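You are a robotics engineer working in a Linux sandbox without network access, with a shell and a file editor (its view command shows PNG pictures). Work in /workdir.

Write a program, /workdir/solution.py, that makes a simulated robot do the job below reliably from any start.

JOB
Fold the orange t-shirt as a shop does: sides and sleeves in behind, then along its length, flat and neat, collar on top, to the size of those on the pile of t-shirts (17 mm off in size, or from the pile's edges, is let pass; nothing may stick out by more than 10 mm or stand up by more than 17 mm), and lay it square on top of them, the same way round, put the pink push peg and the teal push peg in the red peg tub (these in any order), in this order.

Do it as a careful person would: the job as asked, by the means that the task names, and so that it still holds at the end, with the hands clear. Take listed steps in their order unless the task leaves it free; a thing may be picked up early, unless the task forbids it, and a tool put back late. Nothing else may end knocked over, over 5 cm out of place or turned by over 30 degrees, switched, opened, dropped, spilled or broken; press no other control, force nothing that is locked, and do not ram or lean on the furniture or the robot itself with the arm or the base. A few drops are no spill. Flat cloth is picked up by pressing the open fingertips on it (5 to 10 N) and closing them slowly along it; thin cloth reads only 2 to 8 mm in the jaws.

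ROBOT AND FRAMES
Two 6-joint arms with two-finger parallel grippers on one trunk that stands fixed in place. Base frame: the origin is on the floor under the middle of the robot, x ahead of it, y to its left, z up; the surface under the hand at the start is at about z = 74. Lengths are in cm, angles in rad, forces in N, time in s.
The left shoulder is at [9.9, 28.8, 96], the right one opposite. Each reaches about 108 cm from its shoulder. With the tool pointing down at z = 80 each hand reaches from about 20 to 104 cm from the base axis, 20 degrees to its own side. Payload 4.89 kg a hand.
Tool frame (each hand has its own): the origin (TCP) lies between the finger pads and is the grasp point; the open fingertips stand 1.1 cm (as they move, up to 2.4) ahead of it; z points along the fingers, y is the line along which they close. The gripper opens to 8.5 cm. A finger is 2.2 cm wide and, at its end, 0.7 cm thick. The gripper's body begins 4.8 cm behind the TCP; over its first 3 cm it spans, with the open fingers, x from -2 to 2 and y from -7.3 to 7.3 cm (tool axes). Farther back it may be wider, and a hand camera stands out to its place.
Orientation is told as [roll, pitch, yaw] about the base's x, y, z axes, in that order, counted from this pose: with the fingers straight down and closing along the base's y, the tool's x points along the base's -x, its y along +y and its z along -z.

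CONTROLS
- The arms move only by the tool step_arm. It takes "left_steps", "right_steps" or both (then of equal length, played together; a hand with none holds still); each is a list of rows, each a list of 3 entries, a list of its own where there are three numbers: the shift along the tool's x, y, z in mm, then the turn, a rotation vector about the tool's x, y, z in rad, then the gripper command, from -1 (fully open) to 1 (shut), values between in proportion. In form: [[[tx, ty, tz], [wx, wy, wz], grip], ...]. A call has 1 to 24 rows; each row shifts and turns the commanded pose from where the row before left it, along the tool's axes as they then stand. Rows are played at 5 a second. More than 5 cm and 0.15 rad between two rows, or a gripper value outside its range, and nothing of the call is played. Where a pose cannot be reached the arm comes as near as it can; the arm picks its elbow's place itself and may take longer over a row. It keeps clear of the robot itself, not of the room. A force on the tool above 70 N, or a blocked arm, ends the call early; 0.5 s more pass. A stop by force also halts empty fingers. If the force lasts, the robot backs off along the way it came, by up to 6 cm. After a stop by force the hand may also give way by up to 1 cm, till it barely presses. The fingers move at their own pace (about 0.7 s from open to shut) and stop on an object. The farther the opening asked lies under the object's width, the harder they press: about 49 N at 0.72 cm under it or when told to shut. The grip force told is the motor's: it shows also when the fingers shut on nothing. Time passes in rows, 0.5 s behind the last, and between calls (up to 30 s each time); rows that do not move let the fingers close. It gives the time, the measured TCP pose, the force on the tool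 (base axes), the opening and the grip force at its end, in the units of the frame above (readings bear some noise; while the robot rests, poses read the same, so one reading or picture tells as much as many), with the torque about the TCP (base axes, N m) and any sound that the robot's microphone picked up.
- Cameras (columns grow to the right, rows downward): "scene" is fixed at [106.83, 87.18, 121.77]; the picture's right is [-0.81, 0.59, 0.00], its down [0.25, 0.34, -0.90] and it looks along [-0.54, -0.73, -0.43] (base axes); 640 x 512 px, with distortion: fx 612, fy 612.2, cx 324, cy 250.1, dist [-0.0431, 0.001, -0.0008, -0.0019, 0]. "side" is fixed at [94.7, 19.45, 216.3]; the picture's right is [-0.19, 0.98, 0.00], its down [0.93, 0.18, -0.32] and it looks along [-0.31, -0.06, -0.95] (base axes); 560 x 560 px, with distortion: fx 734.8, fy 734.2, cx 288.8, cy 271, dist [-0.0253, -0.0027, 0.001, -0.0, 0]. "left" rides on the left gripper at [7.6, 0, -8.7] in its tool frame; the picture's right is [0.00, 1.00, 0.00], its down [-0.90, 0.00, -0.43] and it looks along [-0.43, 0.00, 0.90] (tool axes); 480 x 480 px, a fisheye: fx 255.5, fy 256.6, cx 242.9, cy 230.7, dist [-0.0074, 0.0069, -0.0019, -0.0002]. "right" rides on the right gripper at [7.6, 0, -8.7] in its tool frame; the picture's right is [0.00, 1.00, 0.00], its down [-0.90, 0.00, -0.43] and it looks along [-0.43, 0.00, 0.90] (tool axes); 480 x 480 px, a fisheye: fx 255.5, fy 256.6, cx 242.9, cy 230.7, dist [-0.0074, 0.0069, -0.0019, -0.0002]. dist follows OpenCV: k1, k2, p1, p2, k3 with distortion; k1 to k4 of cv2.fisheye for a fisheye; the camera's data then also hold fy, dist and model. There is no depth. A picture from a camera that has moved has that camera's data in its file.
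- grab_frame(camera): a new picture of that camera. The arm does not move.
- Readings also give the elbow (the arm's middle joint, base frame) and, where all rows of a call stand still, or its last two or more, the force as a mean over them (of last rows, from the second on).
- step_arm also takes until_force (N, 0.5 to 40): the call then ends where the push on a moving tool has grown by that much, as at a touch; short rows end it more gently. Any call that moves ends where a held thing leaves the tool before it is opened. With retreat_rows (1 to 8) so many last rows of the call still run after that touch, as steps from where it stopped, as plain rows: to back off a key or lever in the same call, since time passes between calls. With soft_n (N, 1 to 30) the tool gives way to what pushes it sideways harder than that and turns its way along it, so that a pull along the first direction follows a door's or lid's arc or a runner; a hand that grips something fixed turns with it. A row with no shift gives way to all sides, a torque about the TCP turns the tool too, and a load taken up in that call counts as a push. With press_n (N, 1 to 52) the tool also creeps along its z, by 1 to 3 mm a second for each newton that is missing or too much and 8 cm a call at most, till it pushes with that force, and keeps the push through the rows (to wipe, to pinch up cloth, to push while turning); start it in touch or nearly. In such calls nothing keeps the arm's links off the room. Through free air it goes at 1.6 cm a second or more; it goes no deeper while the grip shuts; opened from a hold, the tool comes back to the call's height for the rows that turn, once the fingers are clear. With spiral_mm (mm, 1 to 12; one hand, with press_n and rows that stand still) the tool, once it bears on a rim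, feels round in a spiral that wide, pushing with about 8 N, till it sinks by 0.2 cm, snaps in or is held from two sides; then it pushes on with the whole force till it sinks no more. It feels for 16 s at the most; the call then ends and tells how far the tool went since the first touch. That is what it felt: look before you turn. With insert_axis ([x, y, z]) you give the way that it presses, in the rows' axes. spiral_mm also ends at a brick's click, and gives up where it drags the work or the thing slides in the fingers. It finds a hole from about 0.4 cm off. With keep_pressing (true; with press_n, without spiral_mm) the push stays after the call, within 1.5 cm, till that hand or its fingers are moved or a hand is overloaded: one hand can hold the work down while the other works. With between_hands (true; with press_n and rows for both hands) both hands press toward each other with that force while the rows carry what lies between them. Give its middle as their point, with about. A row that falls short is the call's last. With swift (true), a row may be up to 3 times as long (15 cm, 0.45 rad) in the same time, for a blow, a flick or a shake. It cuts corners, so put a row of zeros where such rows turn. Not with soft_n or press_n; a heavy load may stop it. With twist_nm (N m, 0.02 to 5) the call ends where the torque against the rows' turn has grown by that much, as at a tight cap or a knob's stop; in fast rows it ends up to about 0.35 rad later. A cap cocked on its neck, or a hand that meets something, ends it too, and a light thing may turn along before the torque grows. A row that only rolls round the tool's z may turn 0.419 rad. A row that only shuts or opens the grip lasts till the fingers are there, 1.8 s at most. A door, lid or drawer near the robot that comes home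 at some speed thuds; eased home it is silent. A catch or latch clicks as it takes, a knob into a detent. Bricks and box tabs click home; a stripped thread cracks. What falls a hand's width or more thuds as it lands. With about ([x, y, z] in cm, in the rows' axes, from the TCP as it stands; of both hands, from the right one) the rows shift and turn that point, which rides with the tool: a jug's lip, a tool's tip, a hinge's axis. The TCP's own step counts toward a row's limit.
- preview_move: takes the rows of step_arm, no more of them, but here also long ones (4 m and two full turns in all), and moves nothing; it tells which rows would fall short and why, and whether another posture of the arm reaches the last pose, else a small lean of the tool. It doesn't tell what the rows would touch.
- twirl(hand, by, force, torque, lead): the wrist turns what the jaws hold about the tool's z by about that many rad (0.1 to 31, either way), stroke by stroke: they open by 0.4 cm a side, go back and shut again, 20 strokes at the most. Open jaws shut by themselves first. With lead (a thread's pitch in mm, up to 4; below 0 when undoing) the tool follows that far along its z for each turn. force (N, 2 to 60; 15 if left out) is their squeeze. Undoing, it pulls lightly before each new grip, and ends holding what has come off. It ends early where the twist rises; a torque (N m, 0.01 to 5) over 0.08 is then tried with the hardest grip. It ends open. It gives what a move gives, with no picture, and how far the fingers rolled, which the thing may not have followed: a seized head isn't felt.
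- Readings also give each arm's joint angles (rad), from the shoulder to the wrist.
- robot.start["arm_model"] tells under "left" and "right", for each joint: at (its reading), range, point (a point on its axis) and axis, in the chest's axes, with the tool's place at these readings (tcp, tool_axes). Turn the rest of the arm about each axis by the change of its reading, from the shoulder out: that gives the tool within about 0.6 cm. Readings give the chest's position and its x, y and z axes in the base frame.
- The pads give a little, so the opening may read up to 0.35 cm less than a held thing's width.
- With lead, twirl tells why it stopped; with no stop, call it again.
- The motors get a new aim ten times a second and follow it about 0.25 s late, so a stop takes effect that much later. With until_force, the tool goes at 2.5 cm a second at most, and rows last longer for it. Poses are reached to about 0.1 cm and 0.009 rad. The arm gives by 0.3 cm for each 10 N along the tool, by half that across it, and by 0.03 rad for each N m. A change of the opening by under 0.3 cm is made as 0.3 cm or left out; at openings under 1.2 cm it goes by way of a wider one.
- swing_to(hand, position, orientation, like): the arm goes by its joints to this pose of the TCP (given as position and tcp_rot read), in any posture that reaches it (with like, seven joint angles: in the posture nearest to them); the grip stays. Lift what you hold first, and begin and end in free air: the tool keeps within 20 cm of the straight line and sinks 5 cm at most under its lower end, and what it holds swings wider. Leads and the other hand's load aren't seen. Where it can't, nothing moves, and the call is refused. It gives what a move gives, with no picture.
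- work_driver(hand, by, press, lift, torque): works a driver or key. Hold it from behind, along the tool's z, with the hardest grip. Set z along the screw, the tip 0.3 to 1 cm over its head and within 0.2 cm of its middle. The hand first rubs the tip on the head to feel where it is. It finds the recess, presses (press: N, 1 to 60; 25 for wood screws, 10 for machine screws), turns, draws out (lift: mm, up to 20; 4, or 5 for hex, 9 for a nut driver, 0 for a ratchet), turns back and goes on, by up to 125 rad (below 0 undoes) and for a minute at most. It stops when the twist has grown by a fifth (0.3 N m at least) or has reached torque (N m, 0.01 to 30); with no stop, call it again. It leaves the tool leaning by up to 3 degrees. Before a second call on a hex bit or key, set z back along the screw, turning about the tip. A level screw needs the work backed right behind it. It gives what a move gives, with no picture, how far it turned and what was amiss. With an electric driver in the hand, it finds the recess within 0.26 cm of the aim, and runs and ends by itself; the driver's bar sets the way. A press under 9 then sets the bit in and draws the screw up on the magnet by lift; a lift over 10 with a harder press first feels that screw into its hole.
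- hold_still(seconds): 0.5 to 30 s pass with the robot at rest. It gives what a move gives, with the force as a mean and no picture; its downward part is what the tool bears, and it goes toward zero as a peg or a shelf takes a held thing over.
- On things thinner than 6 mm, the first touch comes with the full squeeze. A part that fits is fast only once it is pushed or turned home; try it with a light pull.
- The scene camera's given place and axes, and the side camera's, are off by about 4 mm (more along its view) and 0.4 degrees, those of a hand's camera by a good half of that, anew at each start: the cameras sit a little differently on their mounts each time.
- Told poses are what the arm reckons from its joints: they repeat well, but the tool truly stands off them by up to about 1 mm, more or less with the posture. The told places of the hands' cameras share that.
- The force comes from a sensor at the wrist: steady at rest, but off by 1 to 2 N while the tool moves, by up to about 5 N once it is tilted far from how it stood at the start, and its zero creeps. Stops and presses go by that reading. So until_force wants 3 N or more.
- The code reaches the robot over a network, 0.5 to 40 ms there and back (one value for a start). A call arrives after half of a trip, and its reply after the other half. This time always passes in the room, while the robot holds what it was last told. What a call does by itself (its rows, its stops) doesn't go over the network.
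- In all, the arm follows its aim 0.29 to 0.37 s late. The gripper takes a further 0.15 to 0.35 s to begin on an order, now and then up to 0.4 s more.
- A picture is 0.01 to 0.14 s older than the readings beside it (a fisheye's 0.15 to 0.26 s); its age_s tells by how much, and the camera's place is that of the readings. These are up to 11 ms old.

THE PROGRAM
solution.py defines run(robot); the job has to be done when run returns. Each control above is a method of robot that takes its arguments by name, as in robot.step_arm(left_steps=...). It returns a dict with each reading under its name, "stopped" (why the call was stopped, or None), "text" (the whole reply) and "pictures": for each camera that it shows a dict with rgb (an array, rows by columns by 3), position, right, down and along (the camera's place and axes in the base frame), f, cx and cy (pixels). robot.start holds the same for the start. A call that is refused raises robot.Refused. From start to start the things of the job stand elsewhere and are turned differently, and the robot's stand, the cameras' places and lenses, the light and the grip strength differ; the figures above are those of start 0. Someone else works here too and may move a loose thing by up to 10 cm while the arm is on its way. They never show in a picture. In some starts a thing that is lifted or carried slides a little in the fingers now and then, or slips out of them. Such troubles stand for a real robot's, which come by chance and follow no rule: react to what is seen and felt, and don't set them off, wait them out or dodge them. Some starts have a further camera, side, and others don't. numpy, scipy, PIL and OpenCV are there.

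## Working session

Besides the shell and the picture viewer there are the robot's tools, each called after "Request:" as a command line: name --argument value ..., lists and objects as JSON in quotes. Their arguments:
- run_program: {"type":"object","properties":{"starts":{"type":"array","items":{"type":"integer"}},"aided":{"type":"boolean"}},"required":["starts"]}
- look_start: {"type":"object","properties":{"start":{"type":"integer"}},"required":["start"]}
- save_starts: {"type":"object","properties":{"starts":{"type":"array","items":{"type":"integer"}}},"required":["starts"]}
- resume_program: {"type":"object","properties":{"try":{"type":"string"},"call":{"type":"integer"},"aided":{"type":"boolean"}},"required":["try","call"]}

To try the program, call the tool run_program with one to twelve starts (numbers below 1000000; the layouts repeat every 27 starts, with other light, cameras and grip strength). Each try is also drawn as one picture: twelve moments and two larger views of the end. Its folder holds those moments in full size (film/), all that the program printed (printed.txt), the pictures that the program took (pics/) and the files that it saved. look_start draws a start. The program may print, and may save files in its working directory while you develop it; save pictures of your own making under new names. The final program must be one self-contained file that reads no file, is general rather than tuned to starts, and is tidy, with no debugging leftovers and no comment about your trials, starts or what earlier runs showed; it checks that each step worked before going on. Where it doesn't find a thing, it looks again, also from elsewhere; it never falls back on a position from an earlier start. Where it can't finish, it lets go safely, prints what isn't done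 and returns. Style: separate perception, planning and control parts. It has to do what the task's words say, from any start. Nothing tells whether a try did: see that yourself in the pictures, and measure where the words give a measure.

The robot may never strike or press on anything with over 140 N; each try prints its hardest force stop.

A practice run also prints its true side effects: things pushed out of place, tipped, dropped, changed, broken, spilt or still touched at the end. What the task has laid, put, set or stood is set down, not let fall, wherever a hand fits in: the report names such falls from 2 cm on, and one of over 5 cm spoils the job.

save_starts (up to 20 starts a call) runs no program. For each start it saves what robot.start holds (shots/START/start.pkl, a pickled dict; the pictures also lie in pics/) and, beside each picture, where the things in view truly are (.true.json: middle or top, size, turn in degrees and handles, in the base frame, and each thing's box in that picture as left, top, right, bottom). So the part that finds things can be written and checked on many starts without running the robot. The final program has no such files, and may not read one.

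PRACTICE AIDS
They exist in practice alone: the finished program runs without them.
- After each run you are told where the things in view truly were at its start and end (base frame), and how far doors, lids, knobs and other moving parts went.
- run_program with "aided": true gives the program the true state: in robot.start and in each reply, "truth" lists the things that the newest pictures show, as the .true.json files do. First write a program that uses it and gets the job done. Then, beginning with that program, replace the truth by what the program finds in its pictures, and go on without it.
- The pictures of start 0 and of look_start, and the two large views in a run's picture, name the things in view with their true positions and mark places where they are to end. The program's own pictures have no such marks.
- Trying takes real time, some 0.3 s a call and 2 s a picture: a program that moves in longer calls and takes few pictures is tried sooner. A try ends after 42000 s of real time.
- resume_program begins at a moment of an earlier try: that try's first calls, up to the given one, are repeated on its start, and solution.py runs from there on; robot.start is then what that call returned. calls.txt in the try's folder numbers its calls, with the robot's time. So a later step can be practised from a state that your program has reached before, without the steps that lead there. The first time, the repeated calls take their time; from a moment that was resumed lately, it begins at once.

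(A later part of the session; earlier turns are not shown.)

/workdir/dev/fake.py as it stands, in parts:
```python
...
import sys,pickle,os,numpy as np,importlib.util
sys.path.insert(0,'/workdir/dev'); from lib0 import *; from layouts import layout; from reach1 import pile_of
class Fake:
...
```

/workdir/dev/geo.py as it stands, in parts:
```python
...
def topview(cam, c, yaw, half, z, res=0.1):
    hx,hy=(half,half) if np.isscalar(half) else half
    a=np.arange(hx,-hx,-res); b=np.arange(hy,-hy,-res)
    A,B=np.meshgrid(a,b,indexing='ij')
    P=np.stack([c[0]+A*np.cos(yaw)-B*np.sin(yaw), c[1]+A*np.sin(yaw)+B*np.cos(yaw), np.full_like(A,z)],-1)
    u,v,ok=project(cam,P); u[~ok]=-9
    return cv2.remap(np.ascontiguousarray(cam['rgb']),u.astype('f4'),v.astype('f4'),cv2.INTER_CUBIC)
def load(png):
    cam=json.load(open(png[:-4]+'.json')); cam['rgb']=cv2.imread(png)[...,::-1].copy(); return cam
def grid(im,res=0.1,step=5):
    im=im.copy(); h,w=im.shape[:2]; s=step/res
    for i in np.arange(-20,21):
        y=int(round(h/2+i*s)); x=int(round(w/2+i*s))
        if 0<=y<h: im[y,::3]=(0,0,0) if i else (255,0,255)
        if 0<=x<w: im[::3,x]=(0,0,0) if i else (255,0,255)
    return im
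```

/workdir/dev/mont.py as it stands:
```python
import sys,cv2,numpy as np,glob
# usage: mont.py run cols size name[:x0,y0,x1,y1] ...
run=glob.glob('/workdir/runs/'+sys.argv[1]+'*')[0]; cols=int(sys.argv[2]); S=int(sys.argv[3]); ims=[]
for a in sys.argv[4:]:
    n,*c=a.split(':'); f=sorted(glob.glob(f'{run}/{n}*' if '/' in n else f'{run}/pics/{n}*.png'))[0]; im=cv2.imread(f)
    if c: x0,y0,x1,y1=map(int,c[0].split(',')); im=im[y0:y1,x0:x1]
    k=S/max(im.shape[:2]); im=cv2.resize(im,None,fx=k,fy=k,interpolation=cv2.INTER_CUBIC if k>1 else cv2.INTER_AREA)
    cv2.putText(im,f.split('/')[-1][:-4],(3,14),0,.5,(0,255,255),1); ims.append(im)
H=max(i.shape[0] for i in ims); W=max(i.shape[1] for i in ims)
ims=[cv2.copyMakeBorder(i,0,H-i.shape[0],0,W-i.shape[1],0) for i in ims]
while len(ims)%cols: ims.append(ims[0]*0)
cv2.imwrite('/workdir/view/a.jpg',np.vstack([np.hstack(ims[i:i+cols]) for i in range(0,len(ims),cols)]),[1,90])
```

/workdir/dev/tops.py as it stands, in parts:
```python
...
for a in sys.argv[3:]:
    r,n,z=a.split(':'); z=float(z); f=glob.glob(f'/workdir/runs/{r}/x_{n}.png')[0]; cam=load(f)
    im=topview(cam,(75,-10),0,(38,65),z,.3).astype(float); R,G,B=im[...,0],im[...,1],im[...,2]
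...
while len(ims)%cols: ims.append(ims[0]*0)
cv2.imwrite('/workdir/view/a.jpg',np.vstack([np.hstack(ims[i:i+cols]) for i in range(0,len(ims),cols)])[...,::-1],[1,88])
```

```bash
cd /workdir; for s in 5 32 59 86 113 140 167 194 221 248 275 302; do echo == $s $(head -1 runs/012_start$s/log.txt); grep '^#' runs/012_start$s/log.txt | grep -E ' (D4|E4|T1) ' | cut -c3-330; done; grep -v '^#' runs/012_start5/log.txt | tail -14
```

```text
== 5 roll {'u1': 7.5} {}
D4 T2256 own [[13.5, 4.0, 0.2], [13.7, -3.9, 0.5], [33.2, 5.2, 0.5], [32.4, -5.7, 0.1]] cor [[40.3, -9.3, 0.8], [40.6, 9.1, 1.0], [7.2, 9.4, 2.2], [7.0, -9.1, 2.5]] neck [41.5, 0.4, 0.2] mid [22.7, 0.1, 0.9] top 3.4 0.45 {}
E4 T3321 own [[2.1, 6.2, 1.0], [-2.0, -3.9, 2.2], [2.3, 4.9, 2.4], [2.5, -4.3, 1.3]] cor [[8.2, -9.7, 1.0], [9.2, 8.7, 1.3], [-12.0, 9.3, 0.7], [-12.5, -9.3, 0.6]] neck [9.3, -0.0, 0.2] mid [-2.8, 0.1, 1.4] top 3.9 0.29 {}
T1 T4198 own [[15.6, 7.0, 1.8], [13.9, -1.2, 2.6], [4.9, 5.1, 19.7], [6.3, -2.2, 16.1]] cor [[17.0, -5.2, 0.4], [14.4, 11.6, 1.3], [1.1, 8.9, 5.7], [2.6, -8.5, 10.1]] neck [8.5, 1.0, 17.9] mid [6.4, 0.8, 11.4] top 24.0 0.19 {}
== 32 roll {'u1': 7.5, 'ex': 4} {'r': 0.2, 'press': 3}
D4 T2095 own [[14.3, 3.1, 0.2], [14.2, -4.4, 0.2], [33.0, 5.3, 0.6], [32.9, -5.1, 0.1]] cor [[40.6, -8.9, 0.9], [40.3, 9.7, 1.2], [7.0, 9.3, 2.3], [6.9, -9.4, 1.1]] neck [41.4, 0.8, 0.2] mid [22.7, 0.1, 0.8] top 2.7 0.45 {}
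E4 T3170 own [[1.5, 3.7, 1.7], [1.2, -4.7, 2.0], [2.8, 4.0, 2.1], [2.5, -3.6, 0.4]] cor [[8.6, -9.9, 1.0], [8.4, 10.1, 0.2], [-12.2, 9.3, 2.0], [-13.6, -9.1, 0.2]] neck [9.6, -0.0, 0.2] mid [-3.3, 0.0, 1.2] top 3.1 0.32 {}
T1 T4133 own [[16.2, 3.4, 1.8], [14.7, -5.0, 2.3], [7.9, -1.3, 13.3], [11.3, 10.8, 10.1]] cor [[15.3, -9.6, 1.2], [16.4, 8.8, 0.4], [3.0, 9.2, 4.8], [2.4, -9.3, 9.1]] neck [9.0, -0.6, 19.1] mid [7.1, 0.3, 11.3] top 24.7 0.19 {}
== 59 roll {'u1': 6.3} {'r': 0.2, 'press': 3, 'w0': 3}
D4 T2276 own [[11.2, 3.7, 0.1], [10.9, -5.1, 0.6], [32.2, 4.9, 0.5], [32.2, -4.7, 0.1]] cor [[40.0, -9.2, 0.8], [39.9, 9.0, 1.4], [5.6, 9.2, 2.1], [5.2, -9.3, 1.7]] neck [41.0, 0.3, 0.2] mid [22.0, 0.3, 0.9] top 3.7 0.46 {}
E4 T3430 own [[-1.1, 5.2, 2.1], [0.5, -4.8, 2.0], [0.8, 4.4, 1.6], [3.7, 1.0, 0.1]] cor [[7.5, -9.3, 1.2], [5.5, 13.1, 0.8], [-13.5, 9.6, 1.0], [-13.8, -9.1, -0.3]] neck [8.1, 0.4, 0.2] mid [-4.1, 0.9, 1.3] top 4.3 0.31 {}
T1 T4415 own [[14.3, 3.9, 1.5], [14.2, -6.6, 2.0], [10.0, -6.2, 7.1], [7.1, 12.7, 10.2]] cor [[13.9, -10.7, 1.5], [14.1, 9.2, 0.3], [4.8, 12.9, 9.8], [1.1, -9.5, 8.4]] neck [9.8, -1.8, 17.8] mid [6.8, 0.1, 10.3] top 23.9 0.19 {}
== 86 z {'u1': 10} {'r': 0.3}
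D4 T2126 own [[19.0, 3.6, 0.2], [18.9, -4.0, 0.3], [33.5, 4.9, 0.7], [33.1, -5.3, 0.1]] cor [[40.6, -9.4, 0.8], [41.1, 9.0, 1.3], [9.5, 9.4, 2.2], [9.5, -9.3, 1.0]] neck [41.8, 0.2, 0.2] mid [23.8, -0.0, 0.8] top 2.6 0.42 {}
E4 T3431 own [[9.2, 3.5, 1.4], [8.9, -4.2, 1.3], [-3.2, -0.4, 1.1], [-9.1, 12.9, 0.1]] cor [[7.9, -10.0, 0.9], [8.6, 9.4, 1.2], [-10.4, 13.8, 0.5], [-11.0, -9.1, 1.1]] neck [8.3, 0.5, 0.9] mid [-1.9, 0.6, 1.4] top 3.8 0.3 {}
T1 T4271 own [[19.4, 4.2, 1.6], [19.6, -3.7, 1.8], [5.7, -1.0, 14.5], [1.6, 12.9, 8.1]] cor [[19.8, -9.4, 1.1], [18.0, 9.6, 1.2], [1.6, 12.9, 8.1], [2.6, -9.8, 10.5]] neck [7.8, 1.0, 15.0] mid [6.8, -0.3, 9.9] top 22.1 0.25 {}
== 113 plain {} {}
E4 T2833 own [[22.3, 5.4, 0.5], [22.0, -5.4, 1.0], [19.0, 1.1, 0.6], [17.8, -0.1, 0.5]] cor [[22.2, -11.0, 1.8], [21.3, 12.0, 0.1], [3.6, 9.5, 1.6], [2.8, -8.8, 2.1]] neck [24.1, 0.8, 0.2] mid [12.7, 0.3, 1.3] top 4.0 0.31 {}
T1 T3936 own [[19.3, 5.0, 0.5], [17.4, -6.7, 1.0], [6.5, 0.4, 20.3], [5.9, -0.2, 19.3]] cor [[17.3, -9.9, 1.2], [18.5, 8.2, 0.7], [4.4, 10.4, 20.0], [0.8, -7.6, 10.9]] neck [7.6, -0.2, 17.7] mid [6.8, 0.0, 11.6] top 23.8 0.22 {}
== 140 plain {} {'r': 0.2, 'press': 3}
E4 T2580 own [[22.8, 6.4, 0.9], [20.2, -10.9, 1.1], [21.6, -8.1, 0.5], [17.5, -2.1, 0.5]] cor [[20.4, -15.0, 1.1], [21.7, 11.2, 1.3], [3.4, 9.3, 2.7], [3.0, -9.0, 0.8]] neck [23.9, 0.8, 0.2] mid [12.9, -1.0, 1.3] top 3.7 0.34 {}
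T1 T3691 own [[8.5, 8.4, 19.9], [17.7, 2.5, 1.0], [8.5, -5.6, 17.3], [6.1, -0.0, 17.8]] cor [[17.0, -0.8, 0.2], [8.0, 11.7, 23.4], [-3.0, 9.4, 9.8], [3.3, -11.4, 20.3]] neck [9.0, 3.0, 18.3] mid [5.3, 1.6, 13.7] top 23.6 0.2 {}
== 167 s1 {'a': 9.0, 'far': -0.5} {'g': 6.5}
== 194 s1 {'a': 8.5, 'far': -0.5} {'g': 6, 'drag': 4}
== 221 roll {'u1': 7.5, 'ex': 2} {'one': True, 'r': 0.3, 'back': 7}
D4 T2180 own [[14.4, 2.6, 0.2], [12.3, -5.1, 0.1], [32.9, 5.0, 0.5], [32.3, -5.5, 0.1]] cor [[40.3, -9.3, 0.9], [40.3, 9.3, 0.9], [7.2, 9.2, 2.2], [6.8, -9.1, 2.9]] neck [41.3, 0.4, 0.2] mid [22.5, -0.0, 0.9] top 3.3 0.44 {}
E4 T3258 own [[0.6, 3.8, 1.6], [2.6, -5.2, 0.6], [2.3, 4.9, 2.3], [4.4, -1.8, 0.1]] cor [[8.9, -8.6, 1.3], [7.1, 11.8, 0.8], [-12.6, 8.0, 1.6], [-12.6, -9.0, 0.1]] neck [9.2, 1.0, 0.2] mid [-3.0, 0.4, 1.4] top 3.9 0.31 {}
T1 T4101 own [[16.5, 3.0, 2.3], [15.2, -6.8, 0.8], [4.7, 3.4, 23.2], [6.0, -3.0, 19.4]] cor [[14.4, -8.7, 1.6], [16.9, 8.5, 0.2], [3.0, 8.5, 7.8], [0.6, -7.7, 5.0]] neck [6.9, -0.4, 17.0] mid [6.4, 0.1, 11.7] top 23.7 0.19 {}
== 248 roll {'u1': 8.3, 'ex': 2} {'back': 7.5, 'w0': 3, 'r': 0.4}
D4 T2422 own [[15.1, 2.9, 0.3], [14.4, -4.5, 0.7], [33.8, 5.1, 0.6], [33.7, -5.2, 0.1]] cor [[41.1, -9.3, 1.0], [41.4, 9.3, 0.9], [7.8, 9.2, 2.1], [7.4, -9.2, 2.1]] neck [42.3, 0.4, 0.2] mid [23.5, 0.1, 0.8] top 2.7 0.45 {}
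E4 T3581 own [[0.8, 3.3, 1.1], [0.5, -5.8, 1.2], [2.2, 4.3, 2.3], [3.0, -4.1, 1.0]] cor [[8.5, -9.7, 1.3], [8.4, 9.9, 0.7], [-12.8, 9.4, 0.7], [-12.6, -9.2, 2.7]] neck [9.2, 0.1, 0.2] mid [-2.9, 0.0, 1.1] top 3.1 0.31 {}
T1 T4435 own [[16.8, 3.9, 2.2], [16.3, -5.7, 1.8], [5.3, 4.1, 22.3], [5.9, -3.8, 19.7]] cor [[16.3, -10.1, 1.0], [16.4, 9.2, 0.2], [2.8, 9.4, 8.2], [2.2, -9.0, 9.1]] neck [7.4, 0.1, 15.9] mid [6.4, 0.0, 11.7] top 23.3 0.2 {}
== 275 z {'u1': 12} {'r': 0.2, 'press': 3, 'back': 5}
D4 T2640 own [[23.1, 4.5, 0.4], [21.9, -4.2, 0.6], [33.3, 4.9, 0.5], [32.5, -5.9, 0.1]] cor [[40.4, -9.5, 1.0], [40.6, 9.1, 0.8], [11.5, 9.2, 1.8], [11.1, -9.3, 1.2]] neck [41.5, 0.2, 0.2] mid [24.3, -0.0, 0.9] top 3.1 0.39 {}
E4 T3815 own [[10.7, 5.3, 1.0], [10.2, -4.2, 0.5], [-3.6, -1.4, 0.9], [-8.1, 12.8, 0.1]] cor [[9.3, -9.8, 0.2], [8.5, 10.6, 0.8], [-9.4, 13.2, 0.9], [-5.6, -9.9, 2.6]] neck [9.9, -0.4, 0.9] mid [-0.5, 0.1, 1.6] top 5.9 0.29 {}
T1 T4699 own [[17.0, 4.5, 1.8], [17.6, -4.8, 0.9], [4.7, -1.1, 10.8], [3.1, 11.4, 6.0]] cor [[17.0, -10.4, 0.4], [15.4, 9.9, 0.6], [1.3, 10.6, 5.1], [2.7, -10.2, 3.1]] neck [7.2, -0.5, 16.3] mid [5.7, -0.9, 8.5] top 21.1 0.23 {}
== 302 roll {'u1': 7.5, 'ex': 7} {'r': 0.5, 'press': 2}
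D4 T1996 own [[14.4, 3.2, 0.2], [14.2, -4.1, 0.4], [33.2, 5.2, 0.5], [32.7, -5.6, 0.1]] cor [[40.4, -9.1, 0.7], [40.7, 9.2, 1.0], [7.0, 9.2, 2.2], [6.8, -9.3, 2.3]] neck [41.5, 0.4, 0.2] mid [22.8, 0.0, 0.8] top 2.6 0.45 {}
E4 T3082 own [[0.3, 7.0, 0.4], [1.4, -3.9, 0.4], [-2.8, 2.3, 1.1], [-0.3, 1.8, 0.2]] cor [[5.7, -10.4, 1.0], [5.0, 12.1, 1.0], [-15.2, 9.2, -0.1], [-13.7, -9.2, 2.5]] neck [7.2, -0.6, 0.2] mid [-5.8, 0.7, 1.3] top 5.0 0.33 {}
T1 T3967 own [[15.0, 7.2, 0.8], [15.6, -4.8, 0.6], [6.0, -11.7, 7.5], [6.3, 1.7, 20.4]] cor [[14.0, -10.0, 0.2], [13.5, 11.5, 1.2], [1.2, 9.6, 5.9], [4.9, -12.6, 14.8]] neck [7.3, -2.3, 18.2] mid [5.9, 0.1, 10.9] top 23.9 0.2 {}
lift t=69.7  | l [50.17, 11.15, 87.01] [0.637, 0.0, -1.449] F[0.6, 0.9, 0.0] w0.60 g11 | r [51.96, -3.03, 87.04] [-0.635, -0.005, 1.7] F[-0.9, 0.9, -0.3] w0.60 g15
lay t=72.1  | l [39.18, 9.56, 77.38] [0.703, -0.002, -1.442] F[0.6, 1.2, 2.0] w0.60 g11 | r [40.89, -4.23, 77.41] [-0.702, 0.002, 1.695] F[-1.2, 0.5, 0.1] w0.60 g14
open t=74.3  | l [35.38, 9.16, 85.5] [0.564, 0.0, -1.445] F[0.2, 1.0, 0.3] w2.41 g0 | r [37.19, -4.76, 85.47] [-0.559, -0.002, 1.698] F[-1.1, 0.2, -0.5] w2.41 g0
park t=76.1  | l [54.94, 14.66, 100.36] [-0.005, -0.002, -1.449] F[-0.3, 0.4, -0.3] w8.52 g0 | r [57.42, -5.16, 100.44] [0.002, 0.0, 1.698] F[-0.5, -0.1, -0.3] w8.52 g0
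above t=78.3  | l [55.62, 12.07, 78.35] [0.002, -0.347, -1.468] F[0.2, 1.2, -0.1] w4.04 g0 | r [57.1, -2.35, 78.14] [0.002, 0.003, 1.673] F[-0.1, -0.1, 0.1] w4.04 g0
press t=80.0  | l [55.66, 11.74, 77.39] [0.002, -0.347, -1.468] F[0.3, 2.0, 1.4] w4.04 g0 | r [57.1, -2.29, 77.4] [0.0, 0.002, 1.673] F[0.0, -0.4, 3.9] w4.04 g0
pinch t=88.2  | l [55.73, 11.62, 77.37] [0.003, -0.351, -1.47] F[-0.3, 1.5, 7.3] w0.75 g13 | r [57.14, -2.29, 77.37] [-0.003, 0.003, 1.676] F[-0.7, -0.2, 6.5] w0.56 g9
lift t=91.0  | l [45.02, 10.85, 99.03] [0.312, -0.326, -1.571] F[0.6, 0.6, -0.6] w0.64 g8 | r [46.4, -3.45, 98.7] [-0.297, -0.002, 1.67] F[-0.8, 0.5, -0.6] w0.52 g6
carry t=95.5  | l [49.05, -41.05, 96.98] [0.313, -0.335, -1.157] F[0.8, 0.5, -0.2] w0.64 g6 | r [56.13, -53.51, 96.51] [-0.298, 0.007, 2.087] F[-0.8, 1.3, -0.5] w0.52 g6
lay t=98.9  | l [62.94, -32.96, 84.47] [0.632, -0.29, -1.25] F[0.2, 0.5, 0.7] w0.60 g5 | r [69.95, -45.51, 84.22] [-0.598, -0.005, 2.096] F[-2.1, 0.5, 0.2] w0.52 g5
open t=101.2  | l [60.06, -34.72, 92.52] [0.51, -0.309, -1.213] F[0.2, 1.3, -0.1] w2.41 g0 | r [67.22, -47.3, 92.32] [-0.487, -0.002, 2.092] F[-0.2, 0.0, -0.7] w2.41 g0
park t=104.0  | l [50.03, 7.95, 102.08] [-0.002, -0.004, -1.002] F[0.0, 0.0, 0.1] w8.52 g0 | r [67.26, -47.26, 92.33] [-0.485, -0.002, 2.094] F[-0.7, -0.4, -0.1] w2.41 g0
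park t=107.0  | l [50.04, 7.94, 102.1] [-0.004, 0.002, -1.002] F[0.3, 0.1, -0.4] w8.52 g0 | r [66.88, -39.51, 105.21] [0.0, 0.002, 0.524] F[-0.6, -0.2, -0.4] w8.52 g0
park t=110.3  | l [50.04, 7.94, 102.09] [-0.004, 0.002, -1.002] F[0.0, -0.1, -0.2] w8.52 g0 | r [56.72, -25.78, 90.16] [0.0, -0.552, -1.044] F[0.0, -0.2, -0.3] w8.52 g0
```

```bash
cd /workdir; cat > dev/tops2.py <<'E'
import sys,glob,numpy as np,cv2,ast,re
sys.path.insert(0,'/workdir/dev'); from geo import *
# tops2.py cols half cx cy yaw z file...   (run:name)
cols=int(sys.argv[1]); half,cx,cy,yaw,z=map(float,sys.argv[2:7]); S=1520//cols; res=half*2/S; ims=[]
for a in sys.argv[7:]:
    r,n=a.split(':'); cam=load(glob.glob(f'/workdir/runs/{r}/x_{n}.png')[0])
    t=grid(topview(cam,(cx,cy),np.radians(yaw),half,z,res),res); cv2.putText(t,r[9:]+' '+n,(3,14),0,.5,(0,0,255),1); ims.append(t[:S,:S])
while len(ims)%cols: ims.append(ims[0]*0)
cv2.imwrite('/workdir/view/a.jpg',np.vstack([np.hstack(ims[i:i+cols]) for i in range(0,len(ims),cols)])[...,::-1],[1,88])
E
python3 dev/tops2.py 4 22 56 2 7 75.3 $(for s in 5 32 59 86 113 140 221 248 275 302; do echo 012_start$s:E4_right; done) 012_start5:D4_right 012_start86:D4_right
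```

```text
(no output)
```

View /workdir/view/a.jpg

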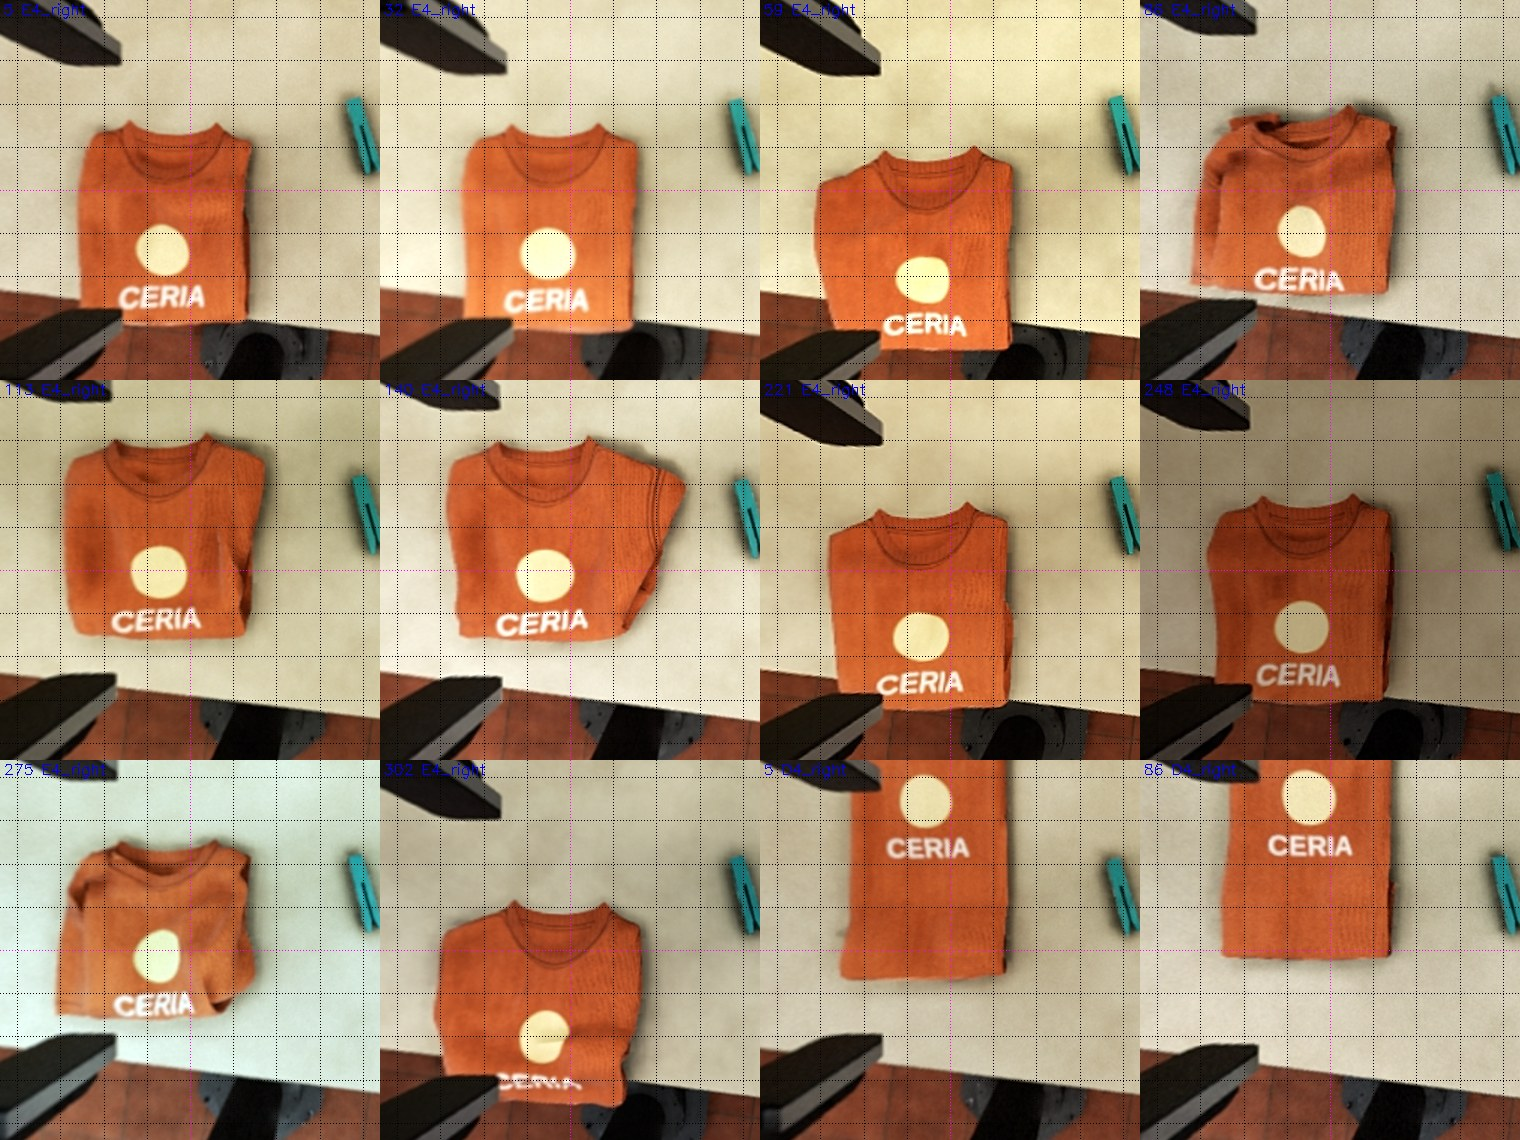

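```bash
cd /workdir; for s in 167 194; do grep '^#' runs/012_start$s/log.txt | grep -E ' (B4|C1|C2|P1|P2|P3|P4) ' | cut -c3-330; done; grep '^#' runs/008_start5/log.txt | grep -E ' (B4|C0|C1|C2|P1|P2|P3|P4) ' | cut -c3-330; python3 dev/tops2.py 2 17 65.6 -40.3 30 81.5 012_start167:P4_right 012_start194:P4_right; cp view/a.jpg view/b.jpg;  python3 dev/mont.py 012_start194 3 500 ./x_P5_right.png ./x_C1_right.png ./x_C1_left.png  ./x_C1_scene.png:200,50,480,330 ./x_P2_right.png ./x_P2_left.png; python3 -c "
import cv2,numpy as np
a=cv2.imread('view/a.jpg'); b=cv2.imread('view/b.jpg'); b=cv2.resize(b,(1100,550)); b=cv2.copyMakeBorder(b,0,0,0,a.shape[1]-1100,0); cv2.imwrite('view/a.jpg',np.vstack([b,a]))"
```

```text
B4 T1652 own [[-0.8, 1.3, 0.2], [-0.2, -4.4, 0.1], [34.1, 3.0, 0.5], [32.3, -8.9, 0.1]] cor [[42.1, -9.4, 0.7], [43.9, 4.5, 0.7], [0.1, 7.7, 1.0], [0.2, -10.0, 0.2]] neck [42.6, -0.5, 0.2] mid [22.6, -1.5, 0.8] top 2.8 0.48 {}
C1 T2680 own [[21.2, 8.4, 2.2], [20.2, -9.4, 3.6], [23.6, 0.1, 5.7], [21.7, 0.3, 6.1]] cor [[27.6, -7.9, 5.5], [29.3, 8.6, 6.6], [17.9, 8.8, 4.1], [16.8, -8.8, 5.2]] neck [24.7, 2.8, 4.3] mid [23.1, 0.4, 14.0] top 25.7 0.12 {}
C2 T2750 own [[22.0, 8.6, 7.0], [21.5, -9.6, 8.5], [24.1, -0.2, 10.9], [22.3, 0.7, 11.0]] cor [[29.0, -7.9, 11.2], [29.8, 9.1, 11.9], [18.6, 9.1, 8.9], [18.0, -9.2, 9.9]] neck [24.9, 2.5, 9.5] mid [23.5, 0.3, 19.0] top 30.5 0.13 {}
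P1 T2948 own [[23.1, 9.1, -1.7], [22.3, -9.8, -0.1], [25.2, -0.9, 2.0], [23.5, 1.5, 2.0]] cor [[30.2, -8.7, 2.8], [31.6, 8.8, 3.3], [19.9, 10.1, 0.2], [18.8, -9.2, 1.3]] neck [25.9, 1.9, 0.8] mid [24.5, 0.3, 10.3] top 21.6 0.13 {}
P2 T3099 own [[22.0, 8.9, -1.8], [18.8, -11.9, -2.4], [20.7, -1.0, 0.5], [19.7, 1.0, 0.6]] cor [[22.2, -9.3, 0.6], [21.3, 11.5, 0.6], [8.5, 8.6, 11.7], [9.9, -9.4, 4.6]] neck [22.7, 2.4, 0.0] mid [14.1, 0.3, 4.6] top 13.6 0.23 {}
P3 T3331 own [[22.0, 9.9, 0.0], [19.0, -11.7, -1.5], [19.6, -1.0, 0.9], [19.4, 1.0, 0.6]] cor [[19.0, -11.7, -1.5], [21.6, 11.0, -0.3], [1.8, 8.6, 1.3], [1.0, -7.5, 2.3]] neck [21.1, 1.9, 0.6] mid [11.1, 0.4, 1.2] top 4.1 0.3 {}
P4 T3468 own [[22.1, 9.9, 0.0], [19.0, -11.7, -1.7], [19.6, -1.0, 0.9], [19.4, 1.0, 0.6]] cor [[19.0, -11.7, -1.7], [21.6, 10.9, -0.4], [1.5, 8.5, 1.2], [0.4, -7.4, 1.6]] neck [21.1, 1.9, 0.6] mid [11.2, 0.4, 1.2] top 4.1 0.31 {}
P4 T3480 own [[22.1, 9.9, 0.0], [19.0, -11.7, -1.7], [19.6, -1.0, 0.9], [19.4, 1.0, 0.6]] cor [[19.0, -11.7, -1.7], [21.6, 10.9, -0.4], [1.5, 8.5, 1.2], [0.4, -7.4, 1.6]] neck [21.1, 1.9, 0.6] mid [11.2, 0.4, 1.2] top 4.1 0.31 {}
B4 T1647 own [[-0.1, -0.6, 0.2], [-0.2, -2.9, 0.2], [34.2, 5.3, 0.5], [33.9, -3.9, 1.3]] cor [[42.5, -8.8, 1.6], [42.6, 6.8, 1.7], [-0.1, 6.9, 1.2], [0.0, -9.7, 0.9]] neck [42.8, -1.1, 0.2] mid [23.0, -1.2, 0.8] top 2.3 0.48 {}
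C1 T2653 own [[22.4, 6.5, 2.9], [21.7, -6.6, 2.9], [24.3, 3.5, 8.6], [22.3, -0.1, 6.0]] cor [[26.3, -9.1, 6.2], [28.1, 9.7, 5.1], [20.1, 9.6, 4.4], [17.9, -8.2, 4.7]] neck [25.1, -0.7, 3.3] mid [23.2, 0.2, 14.0] top 25.0 0.1 {}
C2 T2749 own [[22.4, 6.5, 7.9], [21.9, -6.4, 7.9], [24.5, 3.8, 13.9], [22.5, 0.6, 10.9]] cor [[27.2, -8.8, 11.5], [29.6, 8.9, 10.7], [20.4, 9.6, 9.4], [18.3, -8.4, 9.6]] neck [25.6, -0.6, 8.7] mid [23.6, 0.3, 19.1] top 29.9 0.11 {}
P1 T3011 own [[24.9, 6.3, -0.7], [24.6, -6.2, -1.0], [26.8, 3.7, 5.1], [25.0, 0.9, 2.3]] cor [[29.3, -9.1, 3.1], [32.6, 8.4, 2.3], [22.5, 9.4, 1.9], [21.0, -8.2, 0.7]] neck [27.8, -0.2, 0.1] mid [26.1, 0.4, 10.5] top 21.2 0.11 {}
P2 T3227 own [[22.9, 6.0, -0.1], [23.4, -7.6, 0.0], [18.6, 3.5, 1.4], [20.3, 0.7, 0.5]] cor [[22.6, -9.8, 1.7], [21.5, 11.9, -0.3], [8.7, 8.6, 10.7], [8.4, -8.5, 12.6]] neck [23.5, -0.6, -0.9] mid [14.5, 0.3, 4.7] top 13.1 0.22 {}
P3 T3464 own [[21.7, 6.3, 0.9], [21.6, -7.6, 1.6], [16.9, 3.5, 1.3], [19.1, 0.7, 0.7]] cor [[20.3, -10.5, 1.0], [19.8, 12.3, 1.4], [1.5, 8.8, 1.5], [1.2, -8.6, 2.4]] neck [22.1, -0.5, 0.5] mid [11.2, 0.4, 1.2] top 4.3 0.29 {}
P4 T3617 own [[21.7, 6.3, 0.8], [21.7, -7.6, 1.4], [17.0, 3.5, 1.2], [19.1, 0.7, 0.7]] cor [[20.4, -10.6, 1.0], [19.9, 12.3, 1.2], [0.6, 8.1, 1.9], [0.4, -8.1, 1.2]] neck [22.1, -0.5, 0.4] mid [11.2, 0.4, 1.2] top 4.3 0.3 {}
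P4 T3627 own [[21.7, 6.3, 0.8], [21.7, -7.6, 1.4], [17.0, 3.5, 1.2], [19.1, 0.7, 0.7]] cor [[20.4, -10.6, 1.0], [19.9, 12.3, 1.2], [0.6, 8.1, 1.9], [0.4, -8.1, 1.2]] neck [22.1, -0.5, 0.4] mid [11.2, 0.4, 1.2] top 4.3 0.3 {}
B4 T1244 own [[0.0, 1.2, 0.2], [0.2, -5.2, 0.1], [34.9, 3.7, 0.6], [34.2, -7.1, 0.1]] cor [[42.1, -10.6, 1.1], [42.0, 8.1, 0.7], [0.0, 7.9, 1.0], [0.2, -10.8, 0.5]] neck [43.0, -0.8, 0.2] mid [23.1, -1.4, 0.6] top 1.9 0.55 {}
C0 T1744 own [[1.9, 3.1, 0.2], [2.0, -3.6, 0.2], [33.2, 5.0, 0.6], [32.6, -5.9, 0.1]] cor [[40.6, -9.2, 1.2], [40.3, 9.4, 0.8], [2.1, 9.5, 1.2], [2.0, -9.3, 0.4]] neck [41.4, 0.5, 0.2] mid [22.9, -0.1, 0.7] top 2.7 0.49 {}
C1 T1912 own [[22.2, 6.5, 3.6], [22.5, -8.0, 4.4], [23.4, 1.7, 7.9], [21.2, -1.2, 7.1]] cor [[27.8, -9.3, 4.1], [26.8, 10.9, 4.7], [17.6, 8.2, 5.5], [18.8, -9.8, 5.6]] neck [25.5, 0.1, 2.5] mid [23.0, -0.1, 14.0] top 25.2 0.11 {}
C2 T1958 own [[22.3, 6.9, 8.6], [22.8, -7.7, 9.4], [23.4, 2.0, 13.2], [21.3, -0.6, 12.0]] cor [[28.1, -9.0, 9.4], [27.8, 11.0, 10.2], [17.9, 8.7, 10.6], [19.2, -9.7, 10.4]] neck [25.4, 0.2, 7.7] mid [23.1, 0.1, 19.1] top 30.2 0.12 {}
P1 T2085 own [[24.1, 7.0, -0.3], [24.5, -8.0, 0.6], [25.0, 1.5, 4.3], [23.1, -0.3, 2.9]] cor [[29.3, -10.1, 1.1], [29.7, 10.7, 1.5], [19.4, 8.4, 1.7], [20.9, -10.0, 1.6]] neck [27.7, -0.3, -0.9] mid [24.8, -0.1, 10.3] top 21.3 0.12 {}
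P2 T2195 own [[22.1, 7.7, 0.1], [21.2, -8.4, -0.1], [18.4, 1.9, 1.1], [18.6, -0.2, 0.4]] cor [[23.9, -9.8, -0.2], [21.3, 11.3, -1.7], [8.0, 9.5, 12.2], [7.7, -9.3, 12.9]] neck [23.7, -0.0, -2.2] mid [14.1, 0.1, 4.7] top 13.3 0.24 {}
P3 T2324 own [[20.5, 8.3, 0.6], [19.6, -7.8, 1.0], [17.1, 2.2, 1.1], [18.3, -0.0, 0.6]] cor [[21.6, -9.9, 1.8], [20.2, 12.2, -0.1], [1.2, 9.5, 1.8], [0.9, -9.3, 2.5]] neck [22.6, 0.5, 0.2] mid [11.0, 0.3, 1.2] top 3.3 0.32 {}
P4 T2439 own [[20.6, 8.2, 0.6], [19.6, -7.8, 0.9], [17.1, 2.2, 1.1], [18.3, -0.0, 0.6]] cor [[21.6, -9.9, 1.7], [20.2, 12.2, -0.3], [0.9, 9.4, 1.9], [0.7, -8.9, 2.7]] neck [22.6, 0.5, 0.2] mid [11.1, 0.3, 1.2] top 3.4 0.33 {}
```

View /workdir/view/a.jpg

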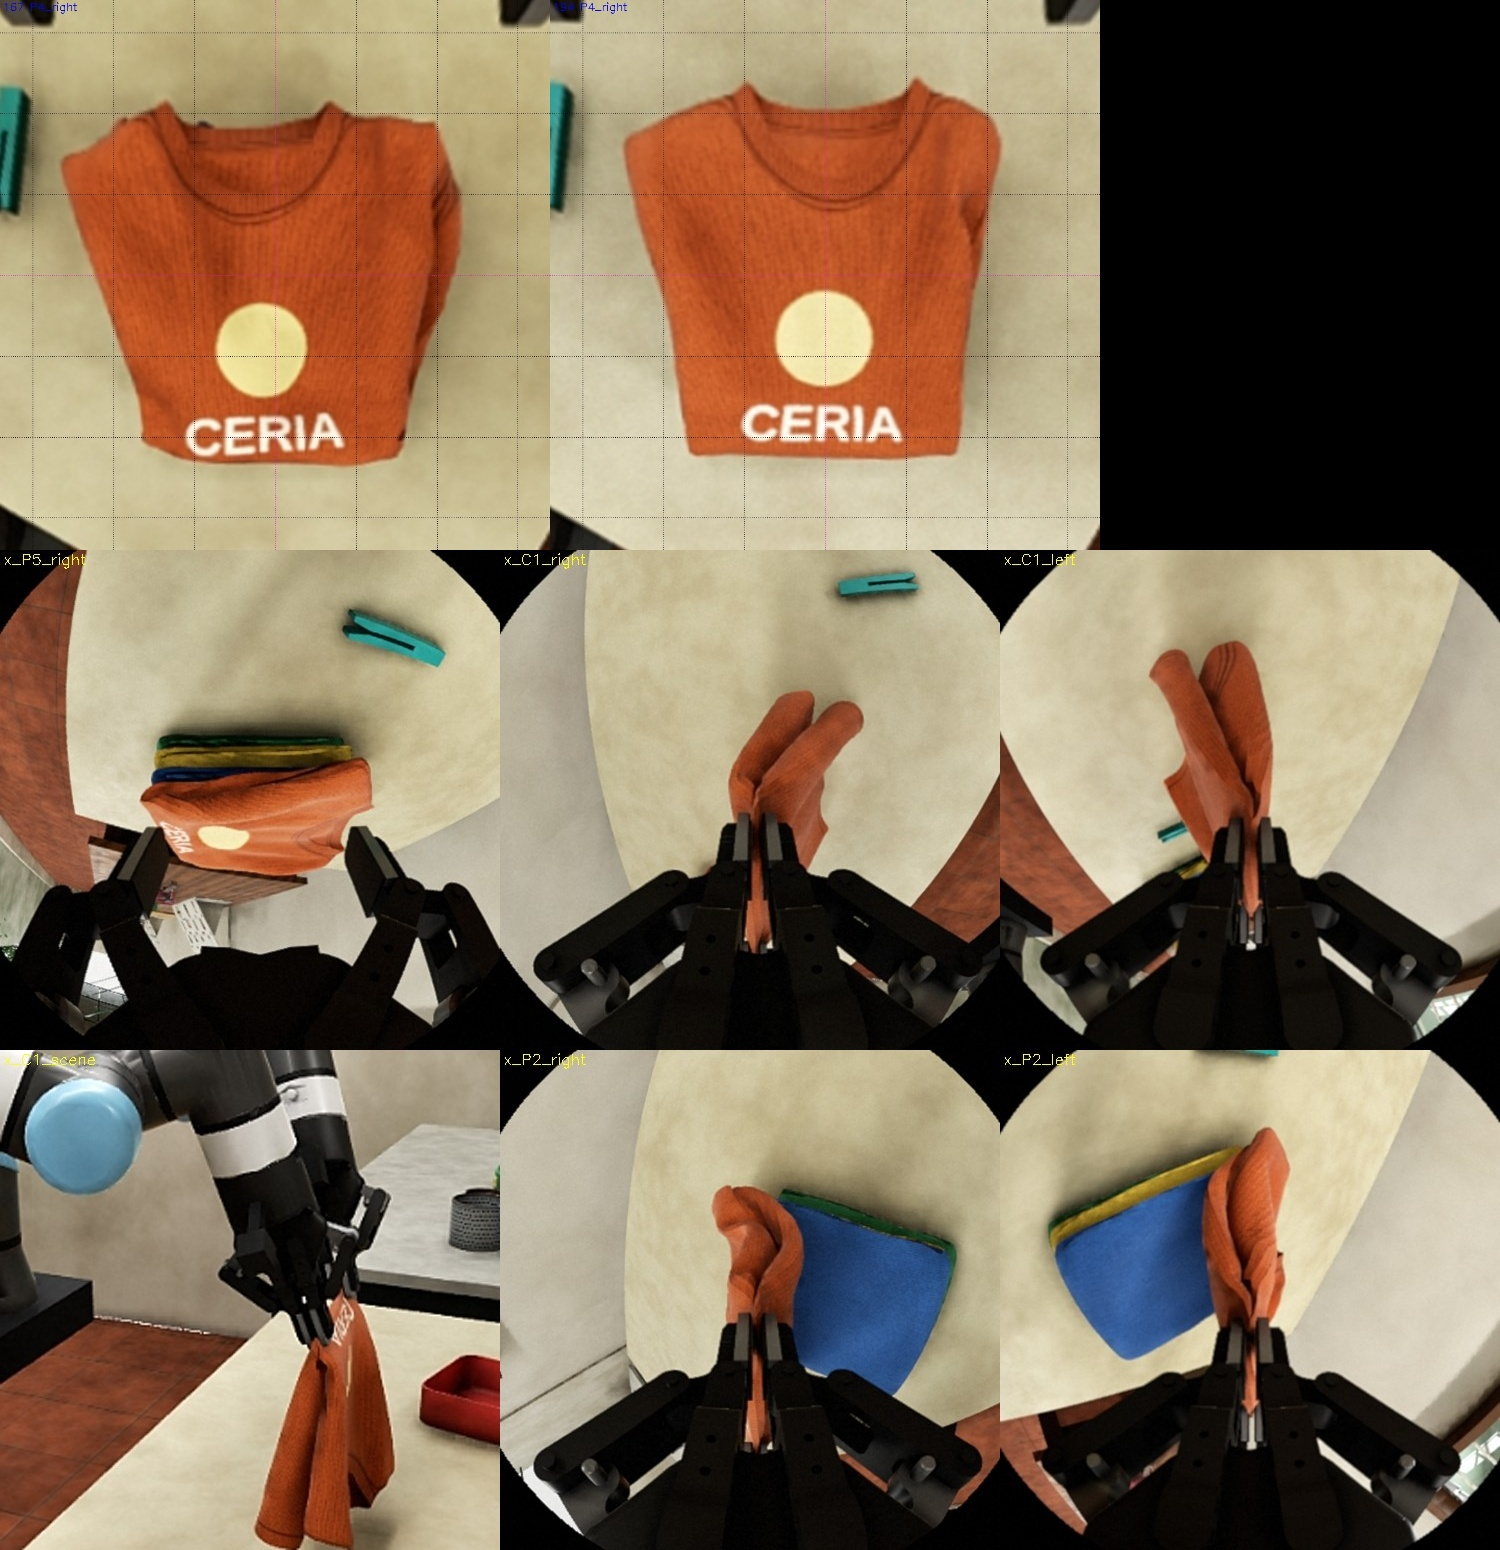

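```bash
cd /workdir; python3 - <<'E'
import pickle,pprint
s=pickle.load(open('shots/0/start.pkl','rb'))
pprint.pprint(s['arm_model'],width=170); print([k for k in s]); print(s['text'][:3000])
E
sed -n 1,12p runs/012_start5/calls.txt | cut -c1-300
```

```text
{'left': {'at': [-0.28833, -0.07208, 0.0, 1.97292, 1.90101, 1.57062, -0.28833],
          'axis': [[0.0, 0.0, -1.0],
                   [-0.2843, 0.9587, 0.0],
                   [0.0, 0.0, 0.0],
                   [-0.2843, 0.9587, 0.0],
                   [0.2843, -0.9587, 0.0],
                   [0.9587, 0.2843, 0.0001],
                   [-0.0002, 0.0, 1.0]],
          'point': [[6.0, 42.0, 0.0], [9.92, 28.77, 0.0], [9.92, 28.77, 0.0], [3.27, 40.46, 42.39], [38.82, 51.0, 29.68], [42.43, 38.83, 29.68], [52.02, 41.67, 19.69]],
          'range': [[-2.96706, 2.96706], [-1.65806, 1.95477], [0.0, 0.0], [0.03491, 2.86234], [-1.15192, 4.76475], [-2.96706, 2.96706], [-3.05433, 3.05433]],
          'slides': [False, False, False, False, False, False, False],
          'tcp': [52.02, 41.67, 5.48],
          'tool_axes': [[-1.0, 0.0, -0.0002], [0.0, 1.0, 0.0], [0.0002, 0.0, -1.0]]},
 'right': {'at': [0.42289, 0.29531, 0.0, 1.48894, 1.7853, 1.5701, 0.42359],
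           'axis': [[0.0, 0.0, 1.0],
                    [-0.4104, 0.9119, 0.0],
                    [0.0, 0.0, 0.0],
                    [-0.4104, 0.9119, 0.0],
                    [0.4104, -0.9119, 0.0],
                    [-0.9119, -0.4104, -0.001],
                    [0.0006, 0.0011, -1.0]],
           'point': [[6.0, -42.0, 0.0],
                     [0.34, -29.42, 0.0],
                     [0.34, -29.42, 0.0],
                     [16.99, -36.29, 40.66],
                     [51.93, -20.56, 32.35],
                     [46.72, -8.98, 32.35],
                     [55.84, -4.87, 22.36]],
           'range': [[-2.96706, 2.96706], [-1.65806, 1.95477], [0.0, 0.0], [0.03491, 2.86234], [-1.15192, 4.76475], [-2.96706, 2.96706], [-3.05433, 3.05433]],
           'slides': [False, False, False, False, False, False, False],
           'tcp': [55.85, -4.85, 8.16],
           'tool_axes': [[-1.0, 0.0008, -0.0006], [0.0008, 1.0, 0.0011], [0.0006, 0.0011, -1.0]]}}
['stopped', 'text', 'clock', 'left_position', 'left_tcp_rot', 'left_force', 'left_ft_torque', 'left_grip_width', 'left_finger_force', 'left_joint angles', 'left_elbow', 'right_position', 'right_tcp_rot', 'right_force', 'right_ft_torque', 'right_grip_width', 'right_finger_force', 'right_joint angles', 'right_elbow', 'chest position', 'chest axes', 'pictures', 'arm_model']
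clock: 0.0
left_position: [52.04, 41.65, 101.5]
left_tcp_rot: [0.0, 0.0, 0.0]
left_force: [0.0, 0.0, 0.0]
left_ft_torque: [0.0, 0.0, 0.0]
left_grip_width: 8.53
left_finger_force: 0.1
left_joint angles: [-0.288, -0.072, 0.0, 1.972, 1.901, 1.571, -0.288]
left_elbow: [3.29, 40.51, 138.4]
right_position: [55.85, -4.86, 104.17]
right_tcp_rot: [0.002, 0.0, -0.002]
right_force: [0.0, 0.0, 0.0]
right_ft_torque: [0.0, 0.0, 0.0]
right_grip_width: 8.53
right_finger_force: 0.1
right_joint angles: [0.422, 0.295, 0.0, 1.489, 1.785, 1.571, 0.424]
right_elbow: [17.0, -36.3, 136.69]
chest position: [0.0, 0.0, 96.01]
chest axes: [[1.0, -0.0002, 0.0], [0.0002, 1.0, 0.0], [0.0, 0.0, 1.0]]
1 3.7 s step_arm
2 5.4 s step_arm
3 7.7 s step_arm
4 10.3 s step_arm
5 12.5 s step_arm
6 14.8 s step_arm
7 16.9 s step_arm
8 19.3 s step_arm
9 19.3 s grab_frame
10 19.4 s grab_frame
11 19.4 s grab_frame
12 19.4 s grab_frame
```

```bash
cd /workdir; python3 dev/mont.py 008_start5 2 760 ./x_A1_side.png ./x_B1_side.png ./x_A1_scene.png ./x_B1_scene.png
```

```text
(no output)
```

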